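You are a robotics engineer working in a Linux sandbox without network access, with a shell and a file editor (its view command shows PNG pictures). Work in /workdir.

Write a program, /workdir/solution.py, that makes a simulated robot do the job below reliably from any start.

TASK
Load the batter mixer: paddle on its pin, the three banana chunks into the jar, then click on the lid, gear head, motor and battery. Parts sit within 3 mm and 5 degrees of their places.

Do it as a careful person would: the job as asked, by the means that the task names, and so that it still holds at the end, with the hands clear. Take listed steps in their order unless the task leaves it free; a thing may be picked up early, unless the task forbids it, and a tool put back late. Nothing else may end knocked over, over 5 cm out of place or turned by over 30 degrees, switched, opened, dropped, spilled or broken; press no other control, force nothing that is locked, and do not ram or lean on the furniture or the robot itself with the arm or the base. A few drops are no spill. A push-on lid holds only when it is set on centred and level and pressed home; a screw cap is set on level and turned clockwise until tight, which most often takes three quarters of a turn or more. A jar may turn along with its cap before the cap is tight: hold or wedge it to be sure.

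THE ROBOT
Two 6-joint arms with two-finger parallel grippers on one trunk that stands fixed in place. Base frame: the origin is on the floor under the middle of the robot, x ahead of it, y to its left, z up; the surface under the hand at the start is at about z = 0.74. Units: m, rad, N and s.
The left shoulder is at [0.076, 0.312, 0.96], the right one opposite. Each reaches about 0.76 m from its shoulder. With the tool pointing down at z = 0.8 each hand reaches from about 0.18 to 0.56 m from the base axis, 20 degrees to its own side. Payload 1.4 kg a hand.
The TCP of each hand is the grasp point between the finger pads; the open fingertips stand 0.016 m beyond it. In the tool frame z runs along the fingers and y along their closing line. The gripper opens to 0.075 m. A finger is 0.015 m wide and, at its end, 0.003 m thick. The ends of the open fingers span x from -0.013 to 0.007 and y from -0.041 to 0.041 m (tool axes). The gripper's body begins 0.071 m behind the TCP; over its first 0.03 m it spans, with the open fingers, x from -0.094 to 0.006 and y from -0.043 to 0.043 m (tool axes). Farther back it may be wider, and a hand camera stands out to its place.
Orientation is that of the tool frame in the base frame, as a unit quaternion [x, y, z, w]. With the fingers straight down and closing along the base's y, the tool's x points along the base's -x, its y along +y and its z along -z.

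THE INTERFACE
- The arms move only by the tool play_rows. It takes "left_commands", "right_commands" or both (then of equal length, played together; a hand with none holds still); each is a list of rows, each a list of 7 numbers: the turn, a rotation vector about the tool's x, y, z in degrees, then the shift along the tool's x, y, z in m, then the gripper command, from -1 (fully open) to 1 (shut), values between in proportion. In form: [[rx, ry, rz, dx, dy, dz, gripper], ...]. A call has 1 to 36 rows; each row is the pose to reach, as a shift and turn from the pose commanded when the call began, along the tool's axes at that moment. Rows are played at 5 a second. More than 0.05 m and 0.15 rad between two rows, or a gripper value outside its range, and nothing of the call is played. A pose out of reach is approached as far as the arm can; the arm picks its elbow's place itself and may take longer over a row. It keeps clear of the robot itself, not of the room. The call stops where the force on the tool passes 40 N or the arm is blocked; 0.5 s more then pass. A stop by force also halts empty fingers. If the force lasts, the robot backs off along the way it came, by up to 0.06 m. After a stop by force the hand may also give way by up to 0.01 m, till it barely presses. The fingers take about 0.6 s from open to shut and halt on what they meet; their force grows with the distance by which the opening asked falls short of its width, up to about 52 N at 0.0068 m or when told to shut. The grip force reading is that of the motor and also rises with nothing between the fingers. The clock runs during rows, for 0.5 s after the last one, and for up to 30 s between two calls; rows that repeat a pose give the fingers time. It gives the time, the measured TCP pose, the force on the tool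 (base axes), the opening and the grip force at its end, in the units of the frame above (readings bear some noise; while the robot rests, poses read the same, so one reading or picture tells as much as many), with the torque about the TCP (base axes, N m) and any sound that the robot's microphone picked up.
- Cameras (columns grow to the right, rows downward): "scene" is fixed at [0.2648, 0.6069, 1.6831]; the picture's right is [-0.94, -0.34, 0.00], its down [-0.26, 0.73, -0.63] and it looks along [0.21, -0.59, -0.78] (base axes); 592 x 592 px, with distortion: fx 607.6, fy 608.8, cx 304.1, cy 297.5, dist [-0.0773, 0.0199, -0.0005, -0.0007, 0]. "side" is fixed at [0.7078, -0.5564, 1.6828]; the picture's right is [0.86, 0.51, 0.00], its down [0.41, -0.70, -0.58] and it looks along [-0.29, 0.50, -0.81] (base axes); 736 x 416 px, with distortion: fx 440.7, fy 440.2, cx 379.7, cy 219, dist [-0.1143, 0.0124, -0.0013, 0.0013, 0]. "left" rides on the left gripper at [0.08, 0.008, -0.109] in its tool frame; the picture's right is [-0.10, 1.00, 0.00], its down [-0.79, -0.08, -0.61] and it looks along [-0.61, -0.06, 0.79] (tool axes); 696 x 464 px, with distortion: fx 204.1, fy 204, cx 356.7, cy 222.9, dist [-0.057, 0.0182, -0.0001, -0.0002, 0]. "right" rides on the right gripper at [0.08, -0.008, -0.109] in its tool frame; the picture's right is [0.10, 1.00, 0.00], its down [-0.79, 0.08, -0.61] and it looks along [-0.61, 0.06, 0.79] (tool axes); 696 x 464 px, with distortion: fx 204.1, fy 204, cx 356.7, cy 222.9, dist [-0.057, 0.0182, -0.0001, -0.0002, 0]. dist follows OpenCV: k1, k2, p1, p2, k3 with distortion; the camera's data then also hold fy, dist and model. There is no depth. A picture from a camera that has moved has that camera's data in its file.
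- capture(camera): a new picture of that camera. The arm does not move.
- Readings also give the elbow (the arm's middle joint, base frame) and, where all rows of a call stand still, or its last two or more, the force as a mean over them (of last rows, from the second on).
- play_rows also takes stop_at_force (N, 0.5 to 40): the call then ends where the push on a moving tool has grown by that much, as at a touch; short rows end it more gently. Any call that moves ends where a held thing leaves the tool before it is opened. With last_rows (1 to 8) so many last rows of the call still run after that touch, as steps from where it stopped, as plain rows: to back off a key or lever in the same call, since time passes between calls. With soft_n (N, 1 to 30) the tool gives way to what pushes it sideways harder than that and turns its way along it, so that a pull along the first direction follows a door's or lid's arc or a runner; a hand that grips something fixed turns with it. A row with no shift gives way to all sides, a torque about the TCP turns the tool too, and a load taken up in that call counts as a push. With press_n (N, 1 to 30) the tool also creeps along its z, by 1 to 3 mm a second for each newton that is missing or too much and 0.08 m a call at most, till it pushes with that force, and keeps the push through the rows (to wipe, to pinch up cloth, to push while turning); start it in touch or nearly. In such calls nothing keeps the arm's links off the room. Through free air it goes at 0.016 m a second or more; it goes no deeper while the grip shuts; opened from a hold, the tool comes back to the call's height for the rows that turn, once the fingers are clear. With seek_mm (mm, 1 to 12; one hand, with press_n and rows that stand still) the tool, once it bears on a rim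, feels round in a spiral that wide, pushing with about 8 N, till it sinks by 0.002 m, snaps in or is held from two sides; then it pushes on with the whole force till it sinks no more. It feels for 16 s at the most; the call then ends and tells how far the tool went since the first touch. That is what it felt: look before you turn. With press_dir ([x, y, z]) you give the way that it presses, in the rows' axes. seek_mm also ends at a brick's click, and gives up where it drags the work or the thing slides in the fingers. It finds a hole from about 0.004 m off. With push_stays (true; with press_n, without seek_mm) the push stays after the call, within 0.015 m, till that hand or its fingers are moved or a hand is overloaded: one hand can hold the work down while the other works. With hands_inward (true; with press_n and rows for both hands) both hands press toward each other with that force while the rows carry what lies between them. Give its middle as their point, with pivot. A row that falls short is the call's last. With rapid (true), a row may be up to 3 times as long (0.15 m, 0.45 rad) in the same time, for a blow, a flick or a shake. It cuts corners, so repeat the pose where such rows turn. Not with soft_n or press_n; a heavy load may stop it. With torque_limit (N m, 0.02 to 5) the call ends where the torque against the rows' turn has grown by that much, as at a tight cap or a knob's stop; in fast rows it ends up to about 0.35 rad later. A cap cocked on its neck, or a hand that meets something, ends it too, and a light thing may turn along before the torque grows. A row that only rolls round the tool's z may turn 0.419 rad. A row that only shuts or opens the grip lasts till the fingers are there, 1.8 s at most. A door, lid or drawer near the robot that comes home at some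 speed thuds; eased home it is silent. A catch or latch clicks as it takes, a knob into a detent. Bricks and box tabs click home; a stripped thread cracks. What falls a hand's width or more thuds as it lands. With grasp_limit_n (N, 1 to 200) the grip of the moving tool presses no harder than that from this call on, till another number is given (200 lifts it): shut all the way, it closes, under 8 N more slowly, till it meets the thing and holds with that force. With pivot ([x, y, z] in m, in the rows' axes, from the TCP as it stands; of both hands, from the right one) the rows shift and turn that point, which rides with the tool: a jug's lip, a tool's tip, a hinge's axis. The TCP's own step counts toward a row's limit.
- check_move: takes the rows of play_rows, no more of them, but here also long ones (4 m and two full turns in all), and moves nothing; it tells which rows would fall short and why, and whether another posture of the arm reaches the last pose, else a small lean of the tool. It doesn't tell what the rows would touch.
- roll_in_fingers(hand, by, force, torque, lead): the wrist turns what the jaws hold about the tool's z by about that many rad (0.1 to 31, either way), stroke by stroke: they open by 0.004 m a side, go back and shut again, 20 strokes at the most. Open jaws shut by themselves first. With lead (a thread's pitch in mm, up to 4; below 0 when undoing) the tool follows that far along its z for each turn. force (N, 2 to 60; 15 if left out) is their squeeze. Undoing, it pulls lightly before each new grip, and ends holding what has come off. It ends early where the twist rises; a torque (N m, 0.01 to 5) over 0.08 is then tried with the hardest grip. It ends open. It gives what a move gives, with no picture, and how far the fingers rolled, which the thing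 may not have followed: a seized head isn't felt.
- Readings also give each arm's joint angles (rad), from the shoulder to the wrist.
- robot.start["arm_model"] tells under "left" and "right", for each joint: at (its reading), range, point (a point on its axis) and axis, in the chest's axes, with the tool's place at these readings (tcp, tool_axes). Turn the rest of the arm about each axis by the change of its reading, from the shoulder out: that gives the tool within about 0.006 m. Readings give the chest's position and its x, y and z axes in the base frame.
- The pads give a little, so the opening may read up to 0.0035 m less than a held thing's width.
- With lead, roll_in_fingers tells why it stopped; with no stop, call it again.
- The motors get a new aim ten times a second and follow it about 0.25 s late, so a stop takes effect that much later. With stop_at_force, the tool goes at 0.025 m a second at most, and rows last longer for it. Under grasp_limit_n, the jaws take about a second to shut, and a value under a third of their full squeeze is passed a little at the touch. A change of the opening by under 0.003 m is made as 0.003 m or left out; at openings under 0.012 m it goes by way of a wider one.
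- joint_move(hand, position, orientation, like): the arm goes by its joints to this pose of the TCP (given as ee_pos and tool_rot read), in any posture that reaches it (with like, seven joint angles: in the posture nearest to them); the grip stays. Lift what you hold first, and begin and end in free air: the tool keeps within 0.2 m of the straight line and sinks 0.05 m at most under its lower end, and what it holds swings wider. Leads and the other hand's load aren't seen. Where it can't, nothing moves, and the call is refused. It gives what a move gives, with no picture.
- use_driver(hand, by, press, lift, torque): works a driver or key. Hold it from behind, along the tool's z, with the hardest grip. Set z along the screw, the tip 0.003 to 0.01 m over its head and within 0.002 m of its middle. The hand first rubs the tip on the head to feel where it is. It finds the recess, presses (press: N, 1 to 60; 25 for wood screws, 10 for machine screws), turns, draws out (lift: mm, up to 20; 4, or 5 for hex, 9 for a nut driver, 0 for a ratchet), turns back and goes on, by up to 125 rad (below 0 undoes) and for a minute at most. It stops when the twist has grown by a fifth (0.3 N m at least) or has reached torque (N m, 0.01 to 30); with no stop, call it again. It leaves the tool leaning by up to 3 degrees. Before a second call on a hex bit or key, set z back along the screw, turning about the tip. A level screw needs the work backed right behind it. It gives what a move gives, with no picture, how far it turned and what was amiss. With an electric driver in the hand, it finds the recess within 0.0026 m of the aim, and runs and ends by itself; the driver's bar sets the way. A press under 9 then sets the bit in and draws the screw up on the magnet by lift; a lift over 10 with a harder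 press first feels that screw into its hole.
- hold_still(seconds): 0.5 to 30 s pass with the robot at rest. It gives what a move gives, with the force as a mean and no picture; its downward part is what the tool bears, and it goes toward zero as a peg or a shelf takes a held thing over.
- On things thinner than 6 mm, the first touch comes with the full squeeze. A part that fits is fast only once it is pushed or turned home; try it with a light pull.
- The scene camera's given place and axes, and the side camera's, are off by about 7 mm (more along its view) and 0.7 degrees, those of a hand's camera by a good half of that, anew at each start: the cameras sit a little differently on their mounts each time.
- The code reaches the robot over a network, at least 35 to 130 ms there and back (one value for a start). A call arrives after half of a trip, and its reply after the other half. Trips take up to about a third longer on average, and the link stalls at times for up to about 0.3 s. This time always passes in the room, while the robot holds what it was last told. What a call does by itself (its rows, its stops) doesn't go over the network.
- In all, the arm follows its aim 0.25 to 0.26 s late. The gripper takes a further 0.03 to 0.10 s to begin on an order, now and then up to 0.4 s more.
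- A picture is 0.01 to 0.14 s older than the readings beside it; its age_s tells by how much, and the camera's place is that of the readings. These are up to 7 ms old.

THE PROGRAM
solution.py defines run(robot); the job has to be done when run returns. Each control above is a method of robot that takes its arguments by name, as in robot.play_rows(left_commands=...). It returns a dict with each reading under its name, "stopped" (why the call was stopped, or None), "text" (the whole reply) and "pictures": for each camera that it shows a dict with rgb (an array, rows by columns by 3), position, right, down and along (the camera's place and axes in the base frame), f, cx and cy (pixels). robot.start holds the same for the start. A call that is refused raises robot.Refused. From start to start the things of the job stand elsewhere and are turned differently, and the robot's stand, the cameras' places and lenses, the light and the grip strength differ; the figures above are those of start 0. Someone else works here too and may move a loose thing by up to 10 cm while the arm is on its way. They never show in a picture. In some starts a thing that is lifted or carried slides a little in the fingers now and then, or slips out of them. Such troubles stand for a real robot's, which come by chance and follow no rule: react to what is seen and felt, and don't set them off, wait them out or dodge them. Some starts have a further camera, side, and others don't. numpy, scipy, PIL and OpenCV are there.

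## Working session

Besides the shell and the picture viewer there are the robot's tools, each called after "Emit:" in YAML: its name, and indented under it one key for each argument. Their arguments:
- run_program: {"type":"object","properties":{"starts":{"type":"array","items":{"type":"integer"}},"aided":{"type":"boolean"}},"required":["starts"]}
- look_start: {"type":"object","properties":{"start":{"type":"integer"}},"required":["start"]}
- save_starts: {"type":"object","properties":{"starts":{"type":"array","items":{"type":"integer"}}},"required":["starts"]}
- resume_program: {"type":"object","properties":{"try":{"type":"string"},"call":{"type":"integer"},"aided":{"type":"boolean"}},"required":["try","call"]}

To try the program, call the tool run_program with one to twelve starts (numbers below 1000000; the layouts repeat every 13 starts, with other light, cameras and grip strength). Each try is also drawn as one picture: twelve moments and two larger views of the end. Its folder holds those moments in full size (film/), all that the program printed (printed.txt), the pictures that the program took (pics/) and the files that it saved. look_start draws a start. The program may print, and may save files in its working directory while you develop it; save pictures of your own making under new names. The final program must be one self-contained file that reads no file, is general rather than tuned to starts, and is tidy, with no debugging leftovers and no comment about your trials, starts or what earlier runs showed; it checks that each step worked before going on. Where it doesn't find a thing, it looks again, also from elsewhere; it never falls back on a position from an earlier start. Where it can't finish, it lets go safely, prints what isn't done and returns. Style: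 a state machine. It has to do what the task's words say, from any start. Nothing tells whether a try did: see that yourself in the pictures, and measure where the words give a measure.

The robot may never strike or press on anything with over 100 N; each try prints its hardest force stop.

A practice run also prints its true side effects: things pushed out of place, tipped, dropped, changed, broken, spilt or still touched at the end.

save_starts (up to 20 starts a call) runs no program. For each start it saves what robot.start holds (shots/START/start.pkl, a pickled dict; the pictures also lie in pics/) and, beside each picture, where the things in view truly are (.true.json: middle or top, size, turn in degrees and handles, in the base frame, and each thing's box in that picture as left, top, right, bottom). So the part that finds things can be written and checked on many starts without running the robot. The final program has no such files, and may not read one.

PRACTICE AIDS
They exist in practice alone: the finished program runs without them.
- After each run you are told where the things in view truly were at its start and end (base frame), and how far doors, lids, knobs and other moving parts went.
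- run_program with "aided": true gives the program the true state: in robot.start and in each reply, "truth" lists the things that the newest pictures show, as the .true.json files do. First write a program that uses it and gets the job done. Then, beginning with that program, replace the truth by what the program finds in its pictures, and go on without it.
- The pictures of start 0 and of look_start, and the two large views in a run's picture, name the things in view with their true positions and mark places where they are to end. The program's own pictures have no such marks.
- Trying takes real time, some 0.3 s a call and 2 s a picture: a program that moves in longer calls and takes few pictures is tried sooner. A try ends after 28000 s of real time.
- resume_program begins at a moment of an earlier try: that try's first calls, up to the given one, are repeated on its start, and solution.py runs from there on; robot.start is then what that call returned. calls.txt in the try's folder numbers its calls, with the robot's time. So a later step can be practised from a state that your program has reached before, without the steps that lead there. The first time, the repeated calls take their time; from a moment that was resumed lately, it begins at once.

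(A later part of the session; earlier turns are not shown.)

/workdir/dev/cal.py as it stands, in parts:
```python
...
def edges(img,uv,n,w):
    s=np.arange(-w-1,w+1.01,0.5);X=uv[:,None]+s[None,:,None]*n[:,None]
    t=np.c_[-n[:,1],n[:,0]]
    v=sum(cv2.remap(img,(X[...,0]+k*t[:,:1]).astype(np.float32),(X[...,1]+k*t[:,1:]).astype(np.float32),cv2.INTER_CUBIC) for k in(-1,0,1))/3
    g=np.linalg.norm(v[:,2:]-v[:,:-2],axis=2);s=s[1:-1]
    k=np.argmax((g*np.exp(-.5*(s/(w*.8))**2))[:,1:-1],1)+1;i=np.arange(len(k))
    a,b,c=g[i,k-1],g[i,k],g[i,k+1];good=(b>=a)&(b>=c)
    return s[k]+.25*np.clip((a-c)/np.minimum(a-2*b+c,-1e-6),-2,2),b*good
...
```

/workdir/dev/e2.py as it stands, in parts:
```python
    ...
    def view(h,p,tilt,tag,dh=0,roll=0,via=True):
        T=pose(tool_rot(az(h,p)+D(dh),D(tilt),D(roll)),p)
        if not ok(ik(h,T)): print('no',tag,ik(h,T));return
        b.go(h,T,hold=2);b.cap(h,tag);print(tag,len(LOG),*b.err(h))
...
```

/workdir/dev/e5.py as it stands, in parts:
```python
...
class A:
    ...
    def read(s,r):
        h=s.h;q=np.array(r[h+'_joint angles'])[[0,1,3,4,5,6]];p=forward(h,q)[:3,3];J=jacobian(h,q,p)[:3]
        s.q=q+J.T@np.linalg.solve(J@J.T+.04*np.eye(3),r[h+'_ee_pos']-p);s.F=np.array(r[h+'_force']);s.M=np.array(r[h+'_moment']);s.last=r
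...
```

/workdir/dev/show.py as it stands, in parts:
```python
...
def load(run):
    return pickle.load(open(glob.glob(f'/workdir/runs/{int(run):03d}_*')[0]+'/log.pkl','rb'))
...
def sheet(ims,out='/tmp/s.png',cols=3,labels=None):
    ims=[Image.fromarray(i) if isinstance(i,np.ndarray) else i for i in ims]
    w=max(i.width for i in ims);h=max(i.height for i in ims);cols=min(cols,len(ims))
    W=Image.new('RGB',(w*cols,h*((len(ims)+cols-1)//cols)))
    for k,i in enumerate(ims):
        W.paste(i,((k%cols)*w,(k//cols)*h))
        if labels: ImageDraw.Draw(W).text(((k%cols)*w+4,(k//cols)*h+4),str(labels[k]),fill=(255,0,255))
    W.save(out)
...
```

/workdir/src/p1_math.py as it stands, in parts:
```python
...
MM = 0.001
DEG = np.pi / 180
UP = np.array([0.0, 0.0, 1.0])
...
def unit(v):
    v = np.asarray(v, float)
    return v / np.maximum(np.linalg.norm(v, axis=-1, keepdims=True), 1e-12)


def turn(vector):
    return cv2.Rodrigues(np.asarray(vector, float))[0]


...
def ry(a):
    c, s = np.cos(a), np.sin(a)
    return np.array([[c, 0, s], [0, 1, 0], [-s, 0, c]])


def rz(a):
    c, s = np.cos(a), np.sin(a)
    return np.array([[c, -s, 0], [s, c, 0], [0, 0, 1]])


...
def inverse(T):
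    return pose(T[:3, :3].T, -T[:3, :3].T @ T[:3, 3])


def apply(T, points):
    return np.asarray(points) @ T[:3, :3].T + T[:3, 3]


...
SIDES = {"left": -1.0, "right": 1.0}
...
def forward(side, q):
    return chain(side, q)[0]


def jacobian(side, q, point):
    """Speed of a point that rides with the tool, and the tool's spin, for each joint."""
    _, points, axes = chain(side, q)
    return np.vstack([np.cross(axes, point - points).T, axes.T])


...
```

View /tmp/s.png

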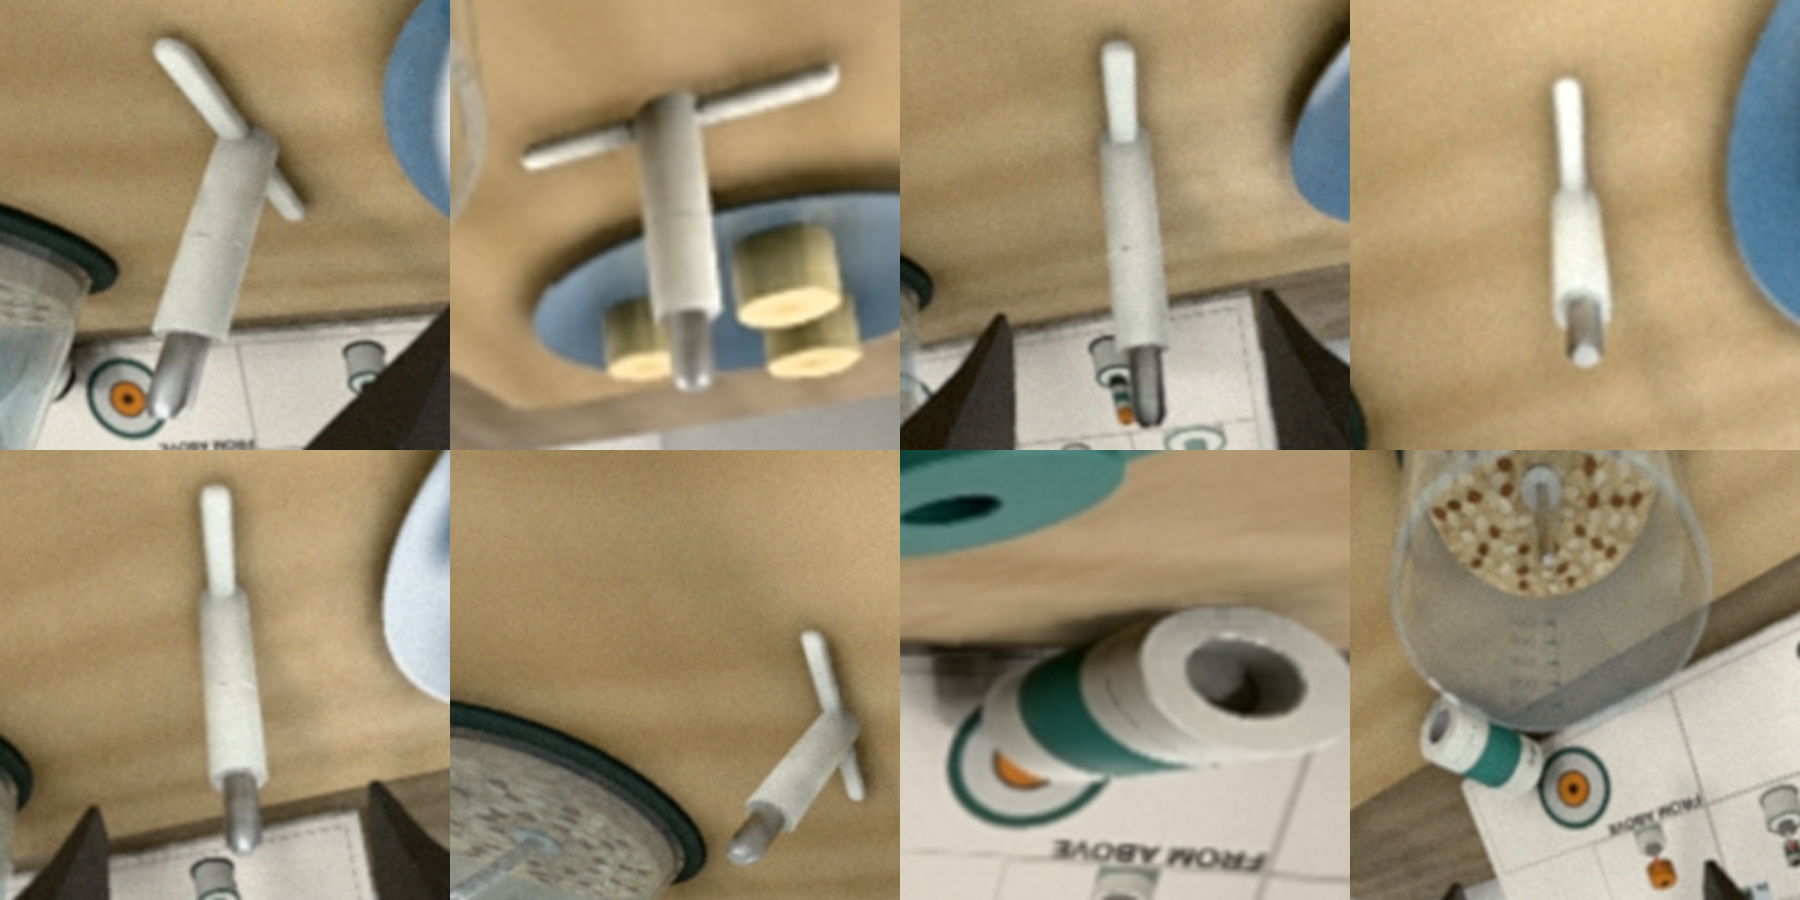

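```bash
cd /workdir/src && cat > p2_shapes.py <<'E'


# ---------------------------------------------------------------- shapes

ANY, TEAL, ORANGE, DARK, WHITE, BANANA, BLUE, WOOD = range(8)


class Outline:
    """Points on a shape's edges, their direction, the way into the shape, and the paint on that side."""

    def __init__(self, points, tangents, inwards, paints):
        self.points, self.tangents, self.inwards, self.paints = points, tangents, inwards, paints


class Turned:
    """A body of revolution, from rows of (radius mm, height mm, paint of the next face, marks).

    The rows run from the middle of the underside outward, up and back in. Marks: "+" the crease shows,
    "o" the circle always shows (glass), "-" it is of no use, "x" the next face's flanks are of no use.
    """

    CELL, BORDER = 0.25 * MM, 240

    def __init__(self, rows, opaque=None, bulk=None):
        self.profile = np.array([row[:2] for row in rows], float) * MM
        self.paints = [row[2] for row in rows]
        self.marks = [row[3] if len(row) > 3 else "" for row in rows]
        self.runs = unit(np.diff(self.profile, axis=0))
        self.normals = self.runs[:, ::-1] * [1, -1]
        self.radius, self.height = self.profile.max(axis=0)
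        self.core = cv2.erode(self.section(opaque or rows), np.ones((7, 7), np.uint8))
        solid = self.section(bulk or rows)
        self.field = self.CELL * (cv2.distanceTransform(1 - solid, cv2.DIST_L2, 5)
                                  - cv2.distanceTransform(solid, cv2.DIST_L2, 5))
        self.bulk = np.array([row[:2] for row in bulk or rows], float) * MM

    def section(self, rows):
        corners = np.array([row[:2] for row in rows], float) * MM / self.CELL
        corners = np.vstack([corners, corners[::-1] * [-1, 1]]) + [0, self.BORDER]
        size = np.ceil(corners.max(axis=0)).astype(int) + self.BORDER
        return cv2.fillPoly(np.zeros(size[::-1], np.uint8), [np.round(corners).astype(np.int32)], 1)

    def look_up(self, table, points):
        row = np.clip(points[..., 2] / self.CELL + self.BORDER + 0.5, 0, len(table) - 1)
        column = np.minimum(np.hypot(points[..., 0], points[..., 1]) / self.CELL + 0.5, table.shape[1] - 1)
        return table[row.astype(int), column.astype(int)]

    def distance(self, points):
        return self.look_up(self.field, points)

    def skin(self):
        """Points all over the shape's bulk."""
        rings = [a + (b - a) * t for a, b in zip(self.bulk[:-1], self.bulk[1:])
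                 for t in np.arange(0, 1, min(1, 12 * MM / np.linalg.norm(b - a)))]
        return np.array([(r * np.cos(a), r * np.sin(a), z) for r, z in rings
                         for a in np.linspace(0, 2 * np.pi, 1 + int(np.sqrt(r / MM) * 3), endpoint=False)])

    def hides(self, points, eye):
        hidden = np.zeros(len(points), bool)
        span = np.hypot(self.radius, self.height / 2)
        length = np.linalg.norm(eye - points, axis=1)
        rays = (eye - points) / length[:, None]
        middle = UP * self.height / 2 - points
        nearest = np.clip((middle * rays).sum(axis=1), 0, length)
        close = np.linalg.norm(middle - rays * nearest[:, None], axis=1) < span
        steps = np.clip(nearest[close, None] + np.linspace(-span, span, 60), 0, length[close, None])
        hidden[close] = self.look_up(self.core, points[close, None] + steps[..., None] * rays[close, None]).any(axis=1)
        return hidden

    def outline(self, eye, spacing):
        away, toward = max(np.hypot(eye[0], eye[1]), 1e-6), np.arctan2(eye[1], eye[0])
        pieces = []

        def add(place, angles, tangent, inward, paint):
            table = np.empty((len(angles), 10))
            table[:, :2], table[:, 2], table[:, 3:6], table[:, 6:9], table[:, 9] = place, angles, tangent, inward, paint
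            pieces.append(table)

        for i in range(1, len(self.runs)):
            (r, z), marks = self.profile[i], self.marks[i]
            (before, after), paints = self.runs[i - 1:i + 1], self.paints[i - 1:i + 1]
            if "-" not in marks:
                count = max(10, int(2 * np.pi * r / spacing))
                angles = (np.arange(count) + 0.5) * 2 * np.pi / count
                first, second = [n[0] * (away * np.cos(angles) - r) + n[1] * (eye[2] - z) > 0
                                 for n in self.normals[i - 1:i + 1]]
                convex = before[0] * after[1] - before[1] * after[0] > 0.01
                shown = ((first != second) & convex) | (first & second & ("+" in marks or paints[0] != paints[1]))
                shown |= "o" in marks
                later = second & (~first | ((paints[1] or 99) < (paints[0] or 99)))
                add((r, z), angles[shown & later], (0, 1, 0), (after[0], 0, after[1]), paints[1])
                add((r, z), angles[shown & ~later], (0, 1, 0), (-before[0], 0, -before[1]), paints[0])
            n = self.normals[i]
            if n[0] > 0.3 and "x" not in marks:
                count = int(np.linalg.norm(self.profile[i + 1] - self.profile[i]) / spacing + 0.5)
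                places = self.profile[i] + np.outer((np.arange(count) + 0.5) / max(count, 1),
                                                    self.profile[i + 1] - self.profile[i])
                cosine = (places[:, 0] - n[1] / n[0] * (eye[2] - places[:, 1])) / away
                places, cosine = places[abs(cosine) < 0.98], cosine[abs(cosine) < 0.98]
                for sign in (1, -1):
                    add(places, sign * np.arccos(cosine), (after[0], 0, after[1]), (-n[0], 0, -n[1]), paints[1])
        table = np.vstack(pieces)
        c, s = np.cos(table[:, 2] + toward), np.sin(table[:, 2] + toward)

        def swung(v):
            return np.column_stack([v[:, 0] * c - v[:, 1] * s, v[:, 0] * s + v[:, 1] * c, v[:, 2]])

        points = np.column_stack([table[:, 0] * c, table[:, 0] * s, table[:, 1]])
        return Outline(points, swung(table[:, 3:6]), swung(table[:, 6:9]), table[:, 9].astype(int))


class Wire:
    """A shape known by straight runs of edge: (corner points, way into the shape), all of one paint."""

    def __init__(self, lines, paint):
        self.lines, self.paint = lines, paint

    def hides(self, points, eye):
        return np.zeros(len(points), bool)

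    def outline(self, eye, spacing):
        rows = []
        for corners, inward in self.lines:
            for a, b in zip(corners[:-1], corners[1:]):
                count = max(1, int(np.linalg.norm(b - a) / spacing))
                points = a + np.outer((np.arange(count) + 0.5) / count, b - a)
                rows.append(np.hstack([points, np.tile([*unit(b - a), *inward], (count, 1))]))
        rows = np.vstack(rows)
        return Outline(rows[:, :3], rows[:, 3:6], rows[:, 6:], np.full(len(rows), self.paint))


class Block:
    """A convex solid, from its corners in mm."""

    def __init__(self, corners, grain=10):
        corners = np.array(corners, float) * MM
        hull = ConvexHull(corners)
        self.planes = np.unique(hull.equations.round(7), axis=0)
        sides = {tuple(sorted(pair)) for face in hull.simplices for pair in itertools.combinations(face, 2)}
        points = np.vstack([np.linspace(corners[a], corners[b], 2 + int(np.linalg.norm(corners[a] - corners[b]) / MM / grain))
                            for a, b in sorted(sides)])
        spread = np.unique(np.round(points / (grain * MM)), axis=0, return_index=True)[1]
        self.points = np.vstack([corners[hull.vertices], points[spread]])

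    def distance(self, points):
        return (points @ self.planes[:, :3].T + self.planes[:, 3]).max(axis=-1)

    def hides(self, points, eye, margin=1.5 * MM):
        start = points @ self.planes[:, :3].T + self.planes[:, 3] - margin
        rate = (eye - points) @ self.planes[:, :3].T
        crossing = -start / np.where(abs(rate) < 1e-9, 1e-9, rate)
        enter = np.where(rate <= -1e-9, crossing, 0).max(axis=1)
        leave = np.where(rate > -1e-9, crossing, 1).min(axis=1)
        return np.maximum(enter, 0) < np.minimum(leave, 1)


def box(xs, ys, zs):
    return list(itertools.product(xs, ys, zs))


OPENING = 0.075
FINGER_BACK = np.array([(-6.3, 0.45, 14.3), (-9.7, 0.35, 10), (-15, 0.4, 4.1), (-20, 0.6, -1.9), (-25, 0.9, -7.5),
                        (-30.3, 1.3, -13.2), (-35.7, 1.75, -18.5), (-40, 1.85, -25)]) * MM
FINGER_FRONT = np.array([(7, 2.4, 15), (7, 4.75, 5.5), (7, 5.9, -0.3), (7, 7.2, -8.3), (7, 8.05, -12.2),
                         (7, 10.15, -17.3), (7, 14, -26.6), (7, 17.45, -35), (7, 20.55, -42.1), (7, 23.25, -49)]) * MM
FINGER_KNUCKLE = [(7, 0, -12), (7, 8, -12), (-29, 0, -12), (-29, 6, -12)]
FINGER = [box((-6, 7), (0, 2.4), (16,)) + FINGER_KNUCKLE,
          FINGER_KNUCKLE + box((7,), (0, 25), (-52, -70)) + box((-90,), (0, 10), (-56, -70))]
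FINGERS = {sign: [Block(np.array(corners) * [1, sign, 1], grain) for corners, grain in zip(FINGER, (6, 14))]
           for sign in (1, -1)}
PALM = Block(box((-94, 6), (-45, 45), (-62, -101)), 20)
CUFF = Block(box((-82, -6), (-36, 36), (-101, -200)), 30)


def camera_mount(side):
    s = -SIDES[side]
    u, _, v = np.linalg.svd(np.array([[-0.0975 * s, 0.9952, 0], [-0.7865, -0.0771 * s, -0.6128],
                                      [-0.61, -0.0598 * s, 0.7902]]).T)
    return pose(u @ v, [0.08, 0.008 * s, -0.109])


CAMERA_CASE = {side: Block(np.vstack([apply(camera_mount(side), np.array(box((-15, 15), (-15, 15), (-26, 2))) * MM) / MM,
                                      box((0,), (-10, 10), (-125, -150))]), 20) for side in SIDES}


def gripper_blocks(width):
    """The gripper's solids at an opening, each with its place in the tool's frame."""
    fingers = [(block, pose(p=(0, sign * width / 2, 0))) for sign in FINGERS for block in FINGERS[sign]]
    return fingers + [(PALM, pose()), (CUFF, pose())]


def finger_edges(width):
    """The edges of the fingers that the hand's own camera sees against the room."""
    lines = []
    for sign in (1, -1):
        for corners, inward in ((FINGER_BACK, 1), (FINGER_FRONT, -1)):
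            lines.append(((corners + [0, width / 2, 0]) * [1, sign, 1], (0, inward * sign, 0)))
        tip = np.array([(7, 0.4, 15.6), (7, 2.2, 15.6)]) * MM
        lines.append(((tip + [0, width / 2, 0]) * [1, sign, 1], (0, 0, -1)))
    return Wire(lines, DARK)


class Kind:
    """A sort of thing: its shape, the patch of paint that gives it away, and how it is held and fitted.

    patch: (paint, height, inner radius, outer radius); grip: (radius, lowest and highest place for the pads);
    seat: the height of its foot over the jar's foot when home; travel: how far it slides in to get there. All in mm.
    """

    def __init__(self, name, shape, patch, grip=(0, 0, 0), seat=0, travel=0):
        self.name, self.shape, self.skin = name, shape, shape.skin()
        self.paint, self.patch = patch[0], np.array(patch[1:]) * MM
        self.grip_radius, self.grip_low, self.grip_high = np.array(grip) * MM
        self.seat, self.travel = seat * MM, travel * MM


JAR = Kind("jar", Turned(
    [(0, 0, ANY), (58.1, 0, DARK), (58.1, 4.2, DARK), (50.1, 7, ANY, "-"), (53.5, 101, ANY, "o"), (51, 101, ANY, "-"),
     (47.6, 24.7, ANY, "o"), (8, 24.7, ANY, "-"), (8, 26.4, ANY, "-"), (3, 26.4, ANY, "-"), (3, 60, ANY), (0, 60, ANY)],
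    opaque=[(0, 0), (58, 0), (58, 4.2), (47.6, 7), (47.6, 24.7), (0, 24.7)],
    bulk=[(0, 0), (58, 0), (58, 5), (51, 7), (54, 101), (50.5, 101), (47.5, 25), (0, 25)]), (DARK, 4, 48, 60))
SAUCER = Kind("saucer", Turned(
    [(0, 0, ANY), (50, 0, BLUE, "-x"), (75, 11, BLUE, "-x"), (75, 11.8, BLUE, "o"), (50, 5, BLUE, "-"), (0, 5, BLUE)],
    opaque=[(0, 0), (50, 0), (50, 4), (0, 4)]), (BLUE, 9, 40, 72))
PADDLE = Kind("paddle", Turned(
    [(0, 0, WHITE), (8, 0, WHITE), (8, 69.7, WHITE), (5, 69.7, ANY, "-"), (5, 88, ANY, "-"), (3, 91.7, ANY), (0, 91.7, ANY)],
    bulk=[(0, 0), (8, 0), (8, 3), (40, 3), (40, 12), (8, 12), (8, 70), (5, 70), (5, 92), (0, 92)]),
    (WHITE, 38, 0, 9), (8, 52, 62), seat=26.4, travel=34)
CHUNK = Kind("banana chunk", Turned(
    [(0, 0, BANANA), (14.4, 0, BANANA), (14.4, 26.4, BANANA, "+"), (0, 26.4, BANANA)]), (BANANA, 16, 0, 13), (14.4, 12, 22))
LID = Kind("lid", Turned(
    [(0, 0, ANY), (49, 0, TEAL, "-x"), (49, 6.7, TEAL, "-"), (56.8, 6.7, TEAL), (56.8, 11, TEAL), (48, 10.3, ANY),
     (20, 10.1, TEAL), (20, 33.2, TEAL), (6.1, 33.2, ANY, "o"), (6.1, 20, ANY, "-"), (0, 20, ANY)]),
    (TEAL, 10, 46, 58), (20, 24, 31), seat=94, travel=7)
GEAR = Kind("gear head", Turned(
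    [(0, 12, ANY), (20.5, 12, ANY, "-"), (20.5, 0, DARK, "-"), (25.8, 0, DARK), (25.8, 25.2, DARK), (23.5, 31.5, DARK),
     (11.9, 31.5, ANY), (11.9, 40, ANY), (9.8, 43.5, ANY), (0, 43.5, ANY)]), (DARK, 18, 0, 23), (25.8, 14, 24), seat=116, travel=12)
MOTOR = Kind("motor", Turned(
    [(0, 12, ANY), (12.5, 12, ANY, "-"), (12.5, 0, WHITE, "+"), (23.4, 0, WHITE), (23.4, 23.4, TEAL), (23.4, 55.5, WHITE),
     (23.4, 76.8, WHITE), (21.3, 77.9, WHITE), (14.8, 77.9, DARK), (14.8, 85.8, DARK), (12.1, 87.5, DARK), (0, 87.5, DARK)]),
    (TEAL, 39.5, 0, 16), (23.4, 30, 62), seat=148, travel=12)
BATTERY = Kind("battery", Turned(
    [(0, 10, ANY), (16, 10, ANY, "-"), (16, 0, ORANGE, "-"), (23.45, 0, ORANGE), (23.45, 31.3, ORANGE), (22.2, 34, ORANGE),
     (19.65, 36, ORANGE), (8.1, 36, ANY), (0, 36, ANY)]), (ORANGE, 20, 0, 20), (23.45, 14, 27), seat=226, travel=10)

TABLE_TOP, BOARD_TOP = 0.740, 0.754
BOARD_SIZE = np.array([0.12, 0.43])
BOARD = Block(box((-120, 120), (-430, 430), (-14, 0)), 200)
BOARD_EDGES = Wire([(np.array([(x * 0.12, -0.4, 0), (x * 0.12, 0.4, 0)]), (-x, 0, 0)) for x in (1, -1)]
                   + [(np.array([(-0.09, y * 0.43, 0), (0.09, y * 0.43, 0)]), (0, -y, 0)) for y in (1, -1)], WOOD)
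E
cat > p3_vision.py <<'E'


# ---------------------------------------------------------------- pictures

def step(x, width):
    return np.clip(0.5 + x / (2 * width), 0, 1)


class Picture:
    """One camera picture, prepared for finding edges and paints in it."""

    def __init__(self, data, frame):
        self.frame = frame
        self.focal = np.array([data["f"], data.get("fy", data["f"])])
        self.centre = np.array([data["cx"], data["cy"]])
        self.lens = np.array(data.get("dist", np.zeros(5)), float)
        rgb = np.asarray(data["rgb"], np.float32)[..., :3]
        self.size = np.array(rgb.shape[1::-1])
        self.light = cv2.GaussianBlur((rgb / 255) ** 2.2, (0, 0), 0.5)
        self.smooth = cv2.GaussianBlur(rgb, (0, 0), 0.7)
        self.paints = self.find_paints()
        gx, gy = [cv2.Sobel(self.smooth, -1, *axes) / 8 for axes in ((1, 0), (0, 1))]
        xx, xy, yy = [cv2.GaussianBlur((a * b).sum(axis=2), (0, 0), 1.0) for a, b in ((gx, gx), (gx, gy), (gy, gy))]
        self.grain = np.dstack([xx - yy, 2 * xy]) / (xx + yy + 25)[..., None]

    def find_paints(self):
        """For each paint, how well each pixel matches it, with the wood in view as the measure of light."""
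        red, green, blue = np.log(cv2.GaussianBlur(self.smooth, (0, 0), 0.6) + 6).transpose(2, 0, 1)
        a, b = red - green, green - blue
        wood = step(a - 0.04, 0.03) * step(0.36 - a, 0.04) * step(b - 0.12, 0.05) * step(green - 4.2, 0.1)
        sample = wood > 0.8
        level = np.percentile(green[sample], 70) if sample.sum() > 2000 else 5.0
        maps = np.ones(a.shape + (8,), np.float32)
        maps[..., TEAL] = step(-0.14 - a, 0.08) * step(b + 0.12, 0.06) * step(green - level + 1.5, 0.2)
        maps[..., ORANGE] = step(a - 0.3, 0.08) * step(a + b - 0.85, 0.15) * step(green - level + 1.0, 0.2)
        maps[..., DARK] = step(level - 0.62 - green, 0.2) * step(0.55 - a - b, 0.15) * step(a + 0.45, 0.1)
        maps[..., WHITE] = step(0.26 - abs(a + b), 0.1) * step(a + 0.12, 0.05) * step(green - level + 0.4, 0.15)
        maps[..., BANANA] = step(0.5 * b - a - 0.045, 0.035) * step(b - 0.14, 0.06) * step(a + 0.1, 0.05) \
            * step(green - level + 0.7, 0.15)
        maps[..., BLUE] = step(-b + 0.02, 0.05) * step(-a + 0.01, 0.04) * step(green - level + 1.0, 0.2)
        maps[..., WOOD] = wood
        return maps

    def project(self, points):
        """Pixels of points given in the camera's frame; what lies behind or far aside goes off the picture."""
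        depth = np.maximum(points[..., 2], 0.01)
        x, y = np.clip(points[..., 0] / depth, -3, 3), np.clip(points[..., 1] / depth, -3, 3)
        k1, k2, p1, p2, k3 = self.lens
        r2 = x * x + y * y
        bent = np.minimum(r2, 1.6 * np.sum((self.size / 2 / self.focal) ** 2))
        gain = 1 + bent * (k1 + bent * (k2 + bent * k3))
        pixels = np.stack([x * gain + 2 * p1 * x * y + p2 * (r2 + 2 * x * x),
                           y * gain + p1 * (r2 + 2 * y * y) + 2 * p2 * x * y], axis=-1) * self.focal + self.centre
        return np.where(points[..., 2:] > 0.02, pixels, -1000.0)

    def contains(self, pixels, margin=3):
        return ((pixels > margin) & (pixels < self.size - 1 - margin)).all(axis=-1)

    @staticmethod
    def sample(image, pixels, way=cv2.INTER_LINEAR):
        return cv2.remap(image, pixels.astype(np.float32), None, way, borderMode=cv2.BORDER_REPLICATE)

    def paint_at(self, pixels, paints):
        index = np.clip(np.round(pixels).astype(int), 0, self.size - 1)
        return self.paints[index[..., 1], index[..., 0], paints]

    def paint_fit(self, pixels, normals, paints, depth=1.8):
        """Near 1 where the right paint lies just inside an edge and ends there."""
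        inside = self.paint_at(pixels - depth * normals, paints)
        outside = self.paint_at(pixels + depth * normals, paints)
        return np.where(paints == ANY, 0.8, inside * (1 - 0.6 * outside))

    def best_shift(self, trace, reach):
        """The shift in pixels that best lays a traced outline on the picture, and how well it does."""
        pick = np.linspace(0, len(trace.pixels) - 1, min(len(trace.pixels), 120)).astype(int)
        pixels, normals, paints = trace.pixels[pick], trace.normals[pick], trace.paints[pick]
        facing = np.column_stack([normals[:, 0] ** 2 - normals[:, 1] ** 2, 2 * normals[:, 0] * normals[:, 1]])
        best = np.zeros(2)
        for span, stride in ((reach, max(1.5, reach / 18)), (2, 1)):
            shifts = best + np.mgrid[-span:span + 0.1:stride, -span:span + 0.1:stride].reshape(2, -1).T
            places = pixels + shifts[:, None]
            edge = np.maximum((self.sample(self.grain, places) * facing).sum(axis=2), -0.2)
            scores = (edge * (0.1 + self.paint_fit(places, normals, paints, 2.5)) * self.contains(places)).mean(axis=1)
            best = shifts[np.argmax(scores * (1 - 0.15 * ((shifts / max(reach, 4)) ** 2).sum(axis=1)))]
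        return best, scores.max()

    def find_edges(self, trace, reach):
        """For each traced point, how far out along its normal the edge lies, and how sure that is."""
        offsets = np.arange(-np.ceil(reach) - 2, np.ceil(reach) + 2.1, 0.5)
        normals = trace.normals[:, None]
        places = trace.pixels[:, None] + offsets[:, None] * normals
        along = normals[..., ::-1] * [1, -1]
        light = sum(self.sample(self.light, places + k * along, cv2.INTER_CUBIC) for k in (-1, 0, 1))
        smooth = sum(self.sample(self.smooth, places + k * along) for k in (-1, 1)) / 2
        slope = np.linalg.norm(light[:, 4:-2] - light[:, 2:-4], axis=2)
        before, peak, after = slope[:, :-2], slope[:, 1:-1], slope[:, 2:]
        contrast = np.linalg.norm(smooth[:, 6:-2] - smooth[:, 2:-6], axis=2)
        offsets, places = offsets[4:-4], places[:, 4:-4]
        paint = 0.1 + self.paint_fit(places, normals, trace.paints[:, None])
        merit = ((peak >= before) & (peak > after)) * np.sqrt(np.clip(contrast - 4, 0, 60)) * paint
        chosen = np.arange(len(merit)), np.argmax(merit * np.exp(-0.5 * (offsets / reach / 0.8) ** 2), axis=1)
        refined = 0.25 * (before - after)[chosen] / np.minimum((before - 2 * peak + after)[chosen], -1e-9)
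        sure = (merit[chosen] > 0) * np.clip((contrast[chosen] - 5) / 15, 0, 1) * np.minimum(1.4 * paint[chosen], 1)
        return offsets[chosen[1]] + np.clip(refined, -0.25, 0.25), sure


class Trace:
    """Where a shape's edges should show in a picture, and how a shift or turn of the shape moves them."""

    def __init__(self, picture, shape, T, screens=(), spacing=2.5):
        camera = picture.frame.pose()
        eye, to_camera = camera[:3, 3], inverse(camera)
        self.scale = picture.focal[0] / max(np.linalg.norm(T[:3, 3] - eye), 0.1)
        own_eye = apply(inverse(T), eye)
        outline = shape.outline(own_eye, spacing / self.scale)
        keep = np.flatnonzero(~shape.hides(outline.points, own_eye))
        whole = max(len(keep), 1)
        points = apply(T, outline.points)
        keep = keep[picture.contains(picture.project(apply(to_camera, points[keep])), 5)]
        for screen, place in screens:
            keep = keep[~screen.hides(apply(place, points[keep]), apply(place, eye))]
        points = points[keep]
        self.share, self.paints = len(keep) / whole, outline.paints[keep]
        self.pixels = picture.project(apply(to_camera, points))
        self.motion = np.stack([picture.project(apply(to_camera, points + 1e-5 * e)) - self.pixels for e in np.eye(3)], 2) / 1e-5
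        tangents = np.einsum("nij,nj->ni", self.motion, outline.tangents[keep] @ T[:3, :3].T)
        inwards = np.einsum("nij,nj->ni", self.motion, outline.inwards[keep] @ T[:3, :3].T)
        normals = unit(tangents)[:, ::-1] * [1, -1]
        self.normals = np.where(((normals * inwards).sum(axis=1) > 0)[:, None], -normals, normals)
        pull = np.einsum("ni,nij->nj", self.normals, self.motion)
        self.rows = np.hstack([pull, np.cross(points - T[:3, 3], pull)])

    def usable(self):
        return len(self.pixels) >= 16 and self.share > 0.25


# ---------------------------------------------------------------- what is where

class Frame:
    """A pose relative to a parent frame; its six errors are a block of the world's state."""

    def __init__(self, parent, local):
        self.parent, self.local = parent, local

    def pose(self):
        return self.local if self.parent is None else self.parent.pose() @ self.local

    def lineage(self):
        return [self] + (self.parent.lineage() if self.parent else [])

    def effect(self, point):
        """Shift of a point and turn, in base axes, for each of the six errors."""
        T = self.pose()
        effect = np.kron(np.eye(2), T[:3, :3])
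        effect[:3, 3:] = np.cross(T[:3, :3].T, point - T[:3, 3]).T
        return effect

    def correct(self, start, errors):
        self.local = start @ pose(turn(errors[3:]), errors[:3])


class ToolFrame(Frame):
    """The true pose of a tool: the joints as read, plus an unknown offset on each."""

    def __init__(self, side, joints):
        super().__init__(None, np.zeros(6))
        self.side, self.joints = side, joints

    def pose(self):
        return forward(self.side, self.joints + self.local)

    def effect(self, point):
        return jacobian(self.side, self.joints + self.local, point)

    def correct(self, start, errors):
        self.local = start + errors


class Thing(Frame):
    def __init__(self, kind, local):
        super().__init__(None, local)
        self.kind, self.shape = kind, kind.shape

    def middle(self):
        return apply(self.pose(), UP * self.shape.height / 2)


class Estimate:
    """A Kalman filter over the poses of the tools, cameras and things, fed with edges."""

    def __init__(self):
        self.frames, self.covariance = [], np.zeros((0, 0))

    def block(self, frame):
        first = 6 * self.frames.index(frame)
        return slice(first, first + 6)

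    def add(self, frame):
        self.frames.append(frame)
        self.covariance = np.pad(self.covariance, (0, 6))
        return frame

    def remove(self, frame):
        for axis in (0, 1):
            self.covariance = np.delete(self.covariance, self.block(frame), axis)
        self.frames.remove(frame)

    def save(self):
        return list(self.frames), [frame.local for frame in self.frames], self.covariance.copy()

    def restore(self, saved):
        self.frames, self.covariance = list(saved[0]), saved[2].copy()
        for frame, local in zip(self.frames, saved[1]):
            frame.local = local

    def widen(self, frame, spread):
        self.covariance[self.block(frame), self.block(frame)] += np.diag(np.square(spread))

    def loosen(self, frame, shift, tilt, about=None, axes=np.eye(3)):
        """Add doubt about a frame: shifts along and turns round the given axes, about a point."""
        about = frame.pose()[:3, 3] if about is None else about
        spread = np.concatenate([np.broadcast_to(shift, 3), np.broadcast_to(tilt, 3)])
        root = np.linalg.solve(frame.effect(about), np.kron(np.eye(2), axes) * spread)
        self.covariance[self.block(frame), self.block(frame)] += root @ root.T

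    def sensitivity(self, frame, other, point):
        """How the state's errors move a frame relative to another (None: the base)."""
        matrix = np.zeros((6, len(self.covariance)))
        for sign, end in ((1, frame), (-1, other)):
            for link in end.lineage() if end else []:
                matrix[:, self.block(link)] += sign * link.effect(point)
        return matrix

    def attach(self, frame, parent):
        """Let a frame ride on another parent from now on."""
        T = frame.pose()
        change = np.eye(len(self.covariance))
        change[self.block(frame)] = np.linalg.solve(frame.effect(T[:3, 3]), self.sensitivity(frame, parent, T[:3, 3]))
        self.covariance = change @ self.covariance @ change.T
        frame.parent, frame.local = parent, T if parent is None else inverse(parent.pose()) @ T

    def fit(self, picture, frame, shape, screens=(), enough=0.5):
        """Fit a shape to a picture. Returns the share of its edges found, or None if it is not in view.

        The state takes the fit up only if that share is enough.
        """
        saved, errors = self.save(), np.zeros(len(self.covariance))
        floor = np.diag(np.square([0.08 * MM] * 3 + [0.2 * DEG] * 3))
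        quality = 0
        for reach in (None, 6, 4, 3, 2, 1.5, 1.5):
            T = frame.pose()
            trace = Trace(picture, shape, T, screens)
            if not trace.usable():
                self.restore(saved)
                return None if reach is None else 0
            link = self.sensitivity(frame, picture.frame, T[:3, 3])
            prior, done = link @ self.covariance @ link.T, link @ errors
            doubt = np.sqrt(np.einsum("ni,ij,nj->n", trace.rows, prior, trace.rows).max())
            if reach is None:
                offsets = trace.normals @ picture.best_shift(trace, np.clip(3 * doubt, 3, 60))[0]
                sure, tolerance = np.full(len(offsets), min(1, 5 / len(offsets))), 1000
            else:
                reach = min(reach, 1.5 + 3 * doubt)
                offsets, sure = picture.find_edges(trace, reach)
                tolerance = 0.45 * reach
            rows = np.column_stack([trace.rows, trace.paints != ANY])
            misfit = offsets
            for _ in range(4):
                weights = sure / (1 + (misfit / tolerance) ** 2) ** 2 / (0.25 * max(reach or 4, 2)) ** 2
                normal, drive = rows.T @ (rows * weights[:, None]), rows.T @ (weights * offsets)
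                bias = normal[6, :6] / (normal[6, 6] + 0.2 ** -2)
                damping = np.linalg.inv(np.eye(6) + (normal[:6, :6] - np.outer(bias, normal[6, :6])) @ floor)
                weight = damping @ (normal[:6, :6] - np.outer(bias, normal[6, :6]))
                gain = np.linalg.inv(np.eye(6) + weight @ prior)
                pull = gain @ (damping @ (drive[:6] - bias * drive[6]) + weight @ done)
                misfit = offsets - trace.rows @ (prior @ pull - done)
            spread = self.covariance @ link.T
            errors = spread @ pull
            for each, start in zip(self.frames, saved[1]):
                each.correct(start, errors[self.block(each)])
            quality = np.mean(sure * np.exp(-0.5 * (misfit / 0.7) ** 2))
        surprise = pull @ prior @ pull
        quality /= max(1, (surprise / 25) ** 0.25)
        if quality < enough:
            self.restore(saved)
        else:
            self.covariance = self.covariance - spread @ gain @ weight @ spread.T
            self.covariance = (self.covariance + self.covariance.T) / 2
        return quality
E
cat > ../dev/lib.py <<'E'
import sys,os,glob,pickle,json,time
import numpy as np
def source(upto=99): return ''.join(open(f).read() for f in sorted(glob.glob('/workdir/src/p[0-9]*.py')) if int(os.path.basename(f)[1])<=upto)
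exec(compile(source(),'/workdir/src/all.py','exec'))
open('/workdir/src/all.py','w').write(source())
from show import sheet,load,caps
np.set_printoptions(precision=2,suppress=True,linewidth=170)
NAMES={'mixer jar':JAR,'mixing paddle':PADDLE,'banana chunk':CHUNK,'splash lid':LID,'gear head':GEAR,'motor unit':MOTOR,'battery pack':BATTERY,'banana saucer':SAUCER}
def true_pose(t):
    R=rz(t['yaw']*DEG)@ry(t['tilt']*DEG);p=np.array(t['centre'])-R[:,2]*t['size'][2]/2
    if t['tilt']==0: p[2]=t['foot_top_z'][0]
    return pose(R,p)
def things(i):
    th={}
    for f in glob.glob(f'/workdir/shots/{i}/pics/*.true.json'):
        for t in json.load(open(f))['things']: th[t['name'],tuple(t['centre'])]=t
    return list(th.values())
def start(i): return pickle.load(open(f'/workdir/shots/{i}/start.pkl','rb'))
STARTS=sorted(map(int,os.listdir('/workdir/shots')))
def overlay(rgb,traces,sc=2,box=None):
    x0=y0=0
    if box is not None:
        x0,y0=max(0,int(box[0])),max(0,int(box[1]));rgb=rgb[y0:int(box[3]),x0:int(box[2])]
    im=cv2.resize(np.ascontiguousarray(rgb),None,fx=sc,fy=sc,interpolation=cv2.INTER_CUBIC)
    for t in traces:
        for u in t.pixels: cv2.circle(im,tuple(np.round(((u-[x0,y0]+.5)*sc-.5)*16).astype(int).tolist()),int(8+sc*2),(255,0,0),-1,cv2.LINE_AA,4)
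    return im
E
cd ../dev; cat > t1.py <<'E'
from lib import *
COL={TEAL:(0,255,200),ORANGE:(255,120,0),DARK:(120,0,160),WHITE:(255,255,255),BANANA:(255,255,0),BLUE:(0,80,255)}
ims=[]
for i,c in eval(sys.argv[1]):
    d=start(i)['pictures'][c];p=Picture(d,None)
    m=sum(p.paints[...,k,None]*np.array(v) for k,v in COL.items())
    ims+=[d['rgb'][:470,:700],np.clip(m,0,255).astype(np.uint8)[:470,:700]] if c!='scene' else [d['rgb'][120:],np.clip(m,0,255).astype(np.uint8)[120:]]
sheet([cv2.resize(i,None,fx=.7,fy=.7,interpolation=cv2.INTER_AREA) for i in ims],cols=4)
E
python3 t1.py "[(1,'scene'),(5,'side'),(8,'scene'),(10,'side'),(17,'right'),(22,'left')]"
```

```text
(no output)
```

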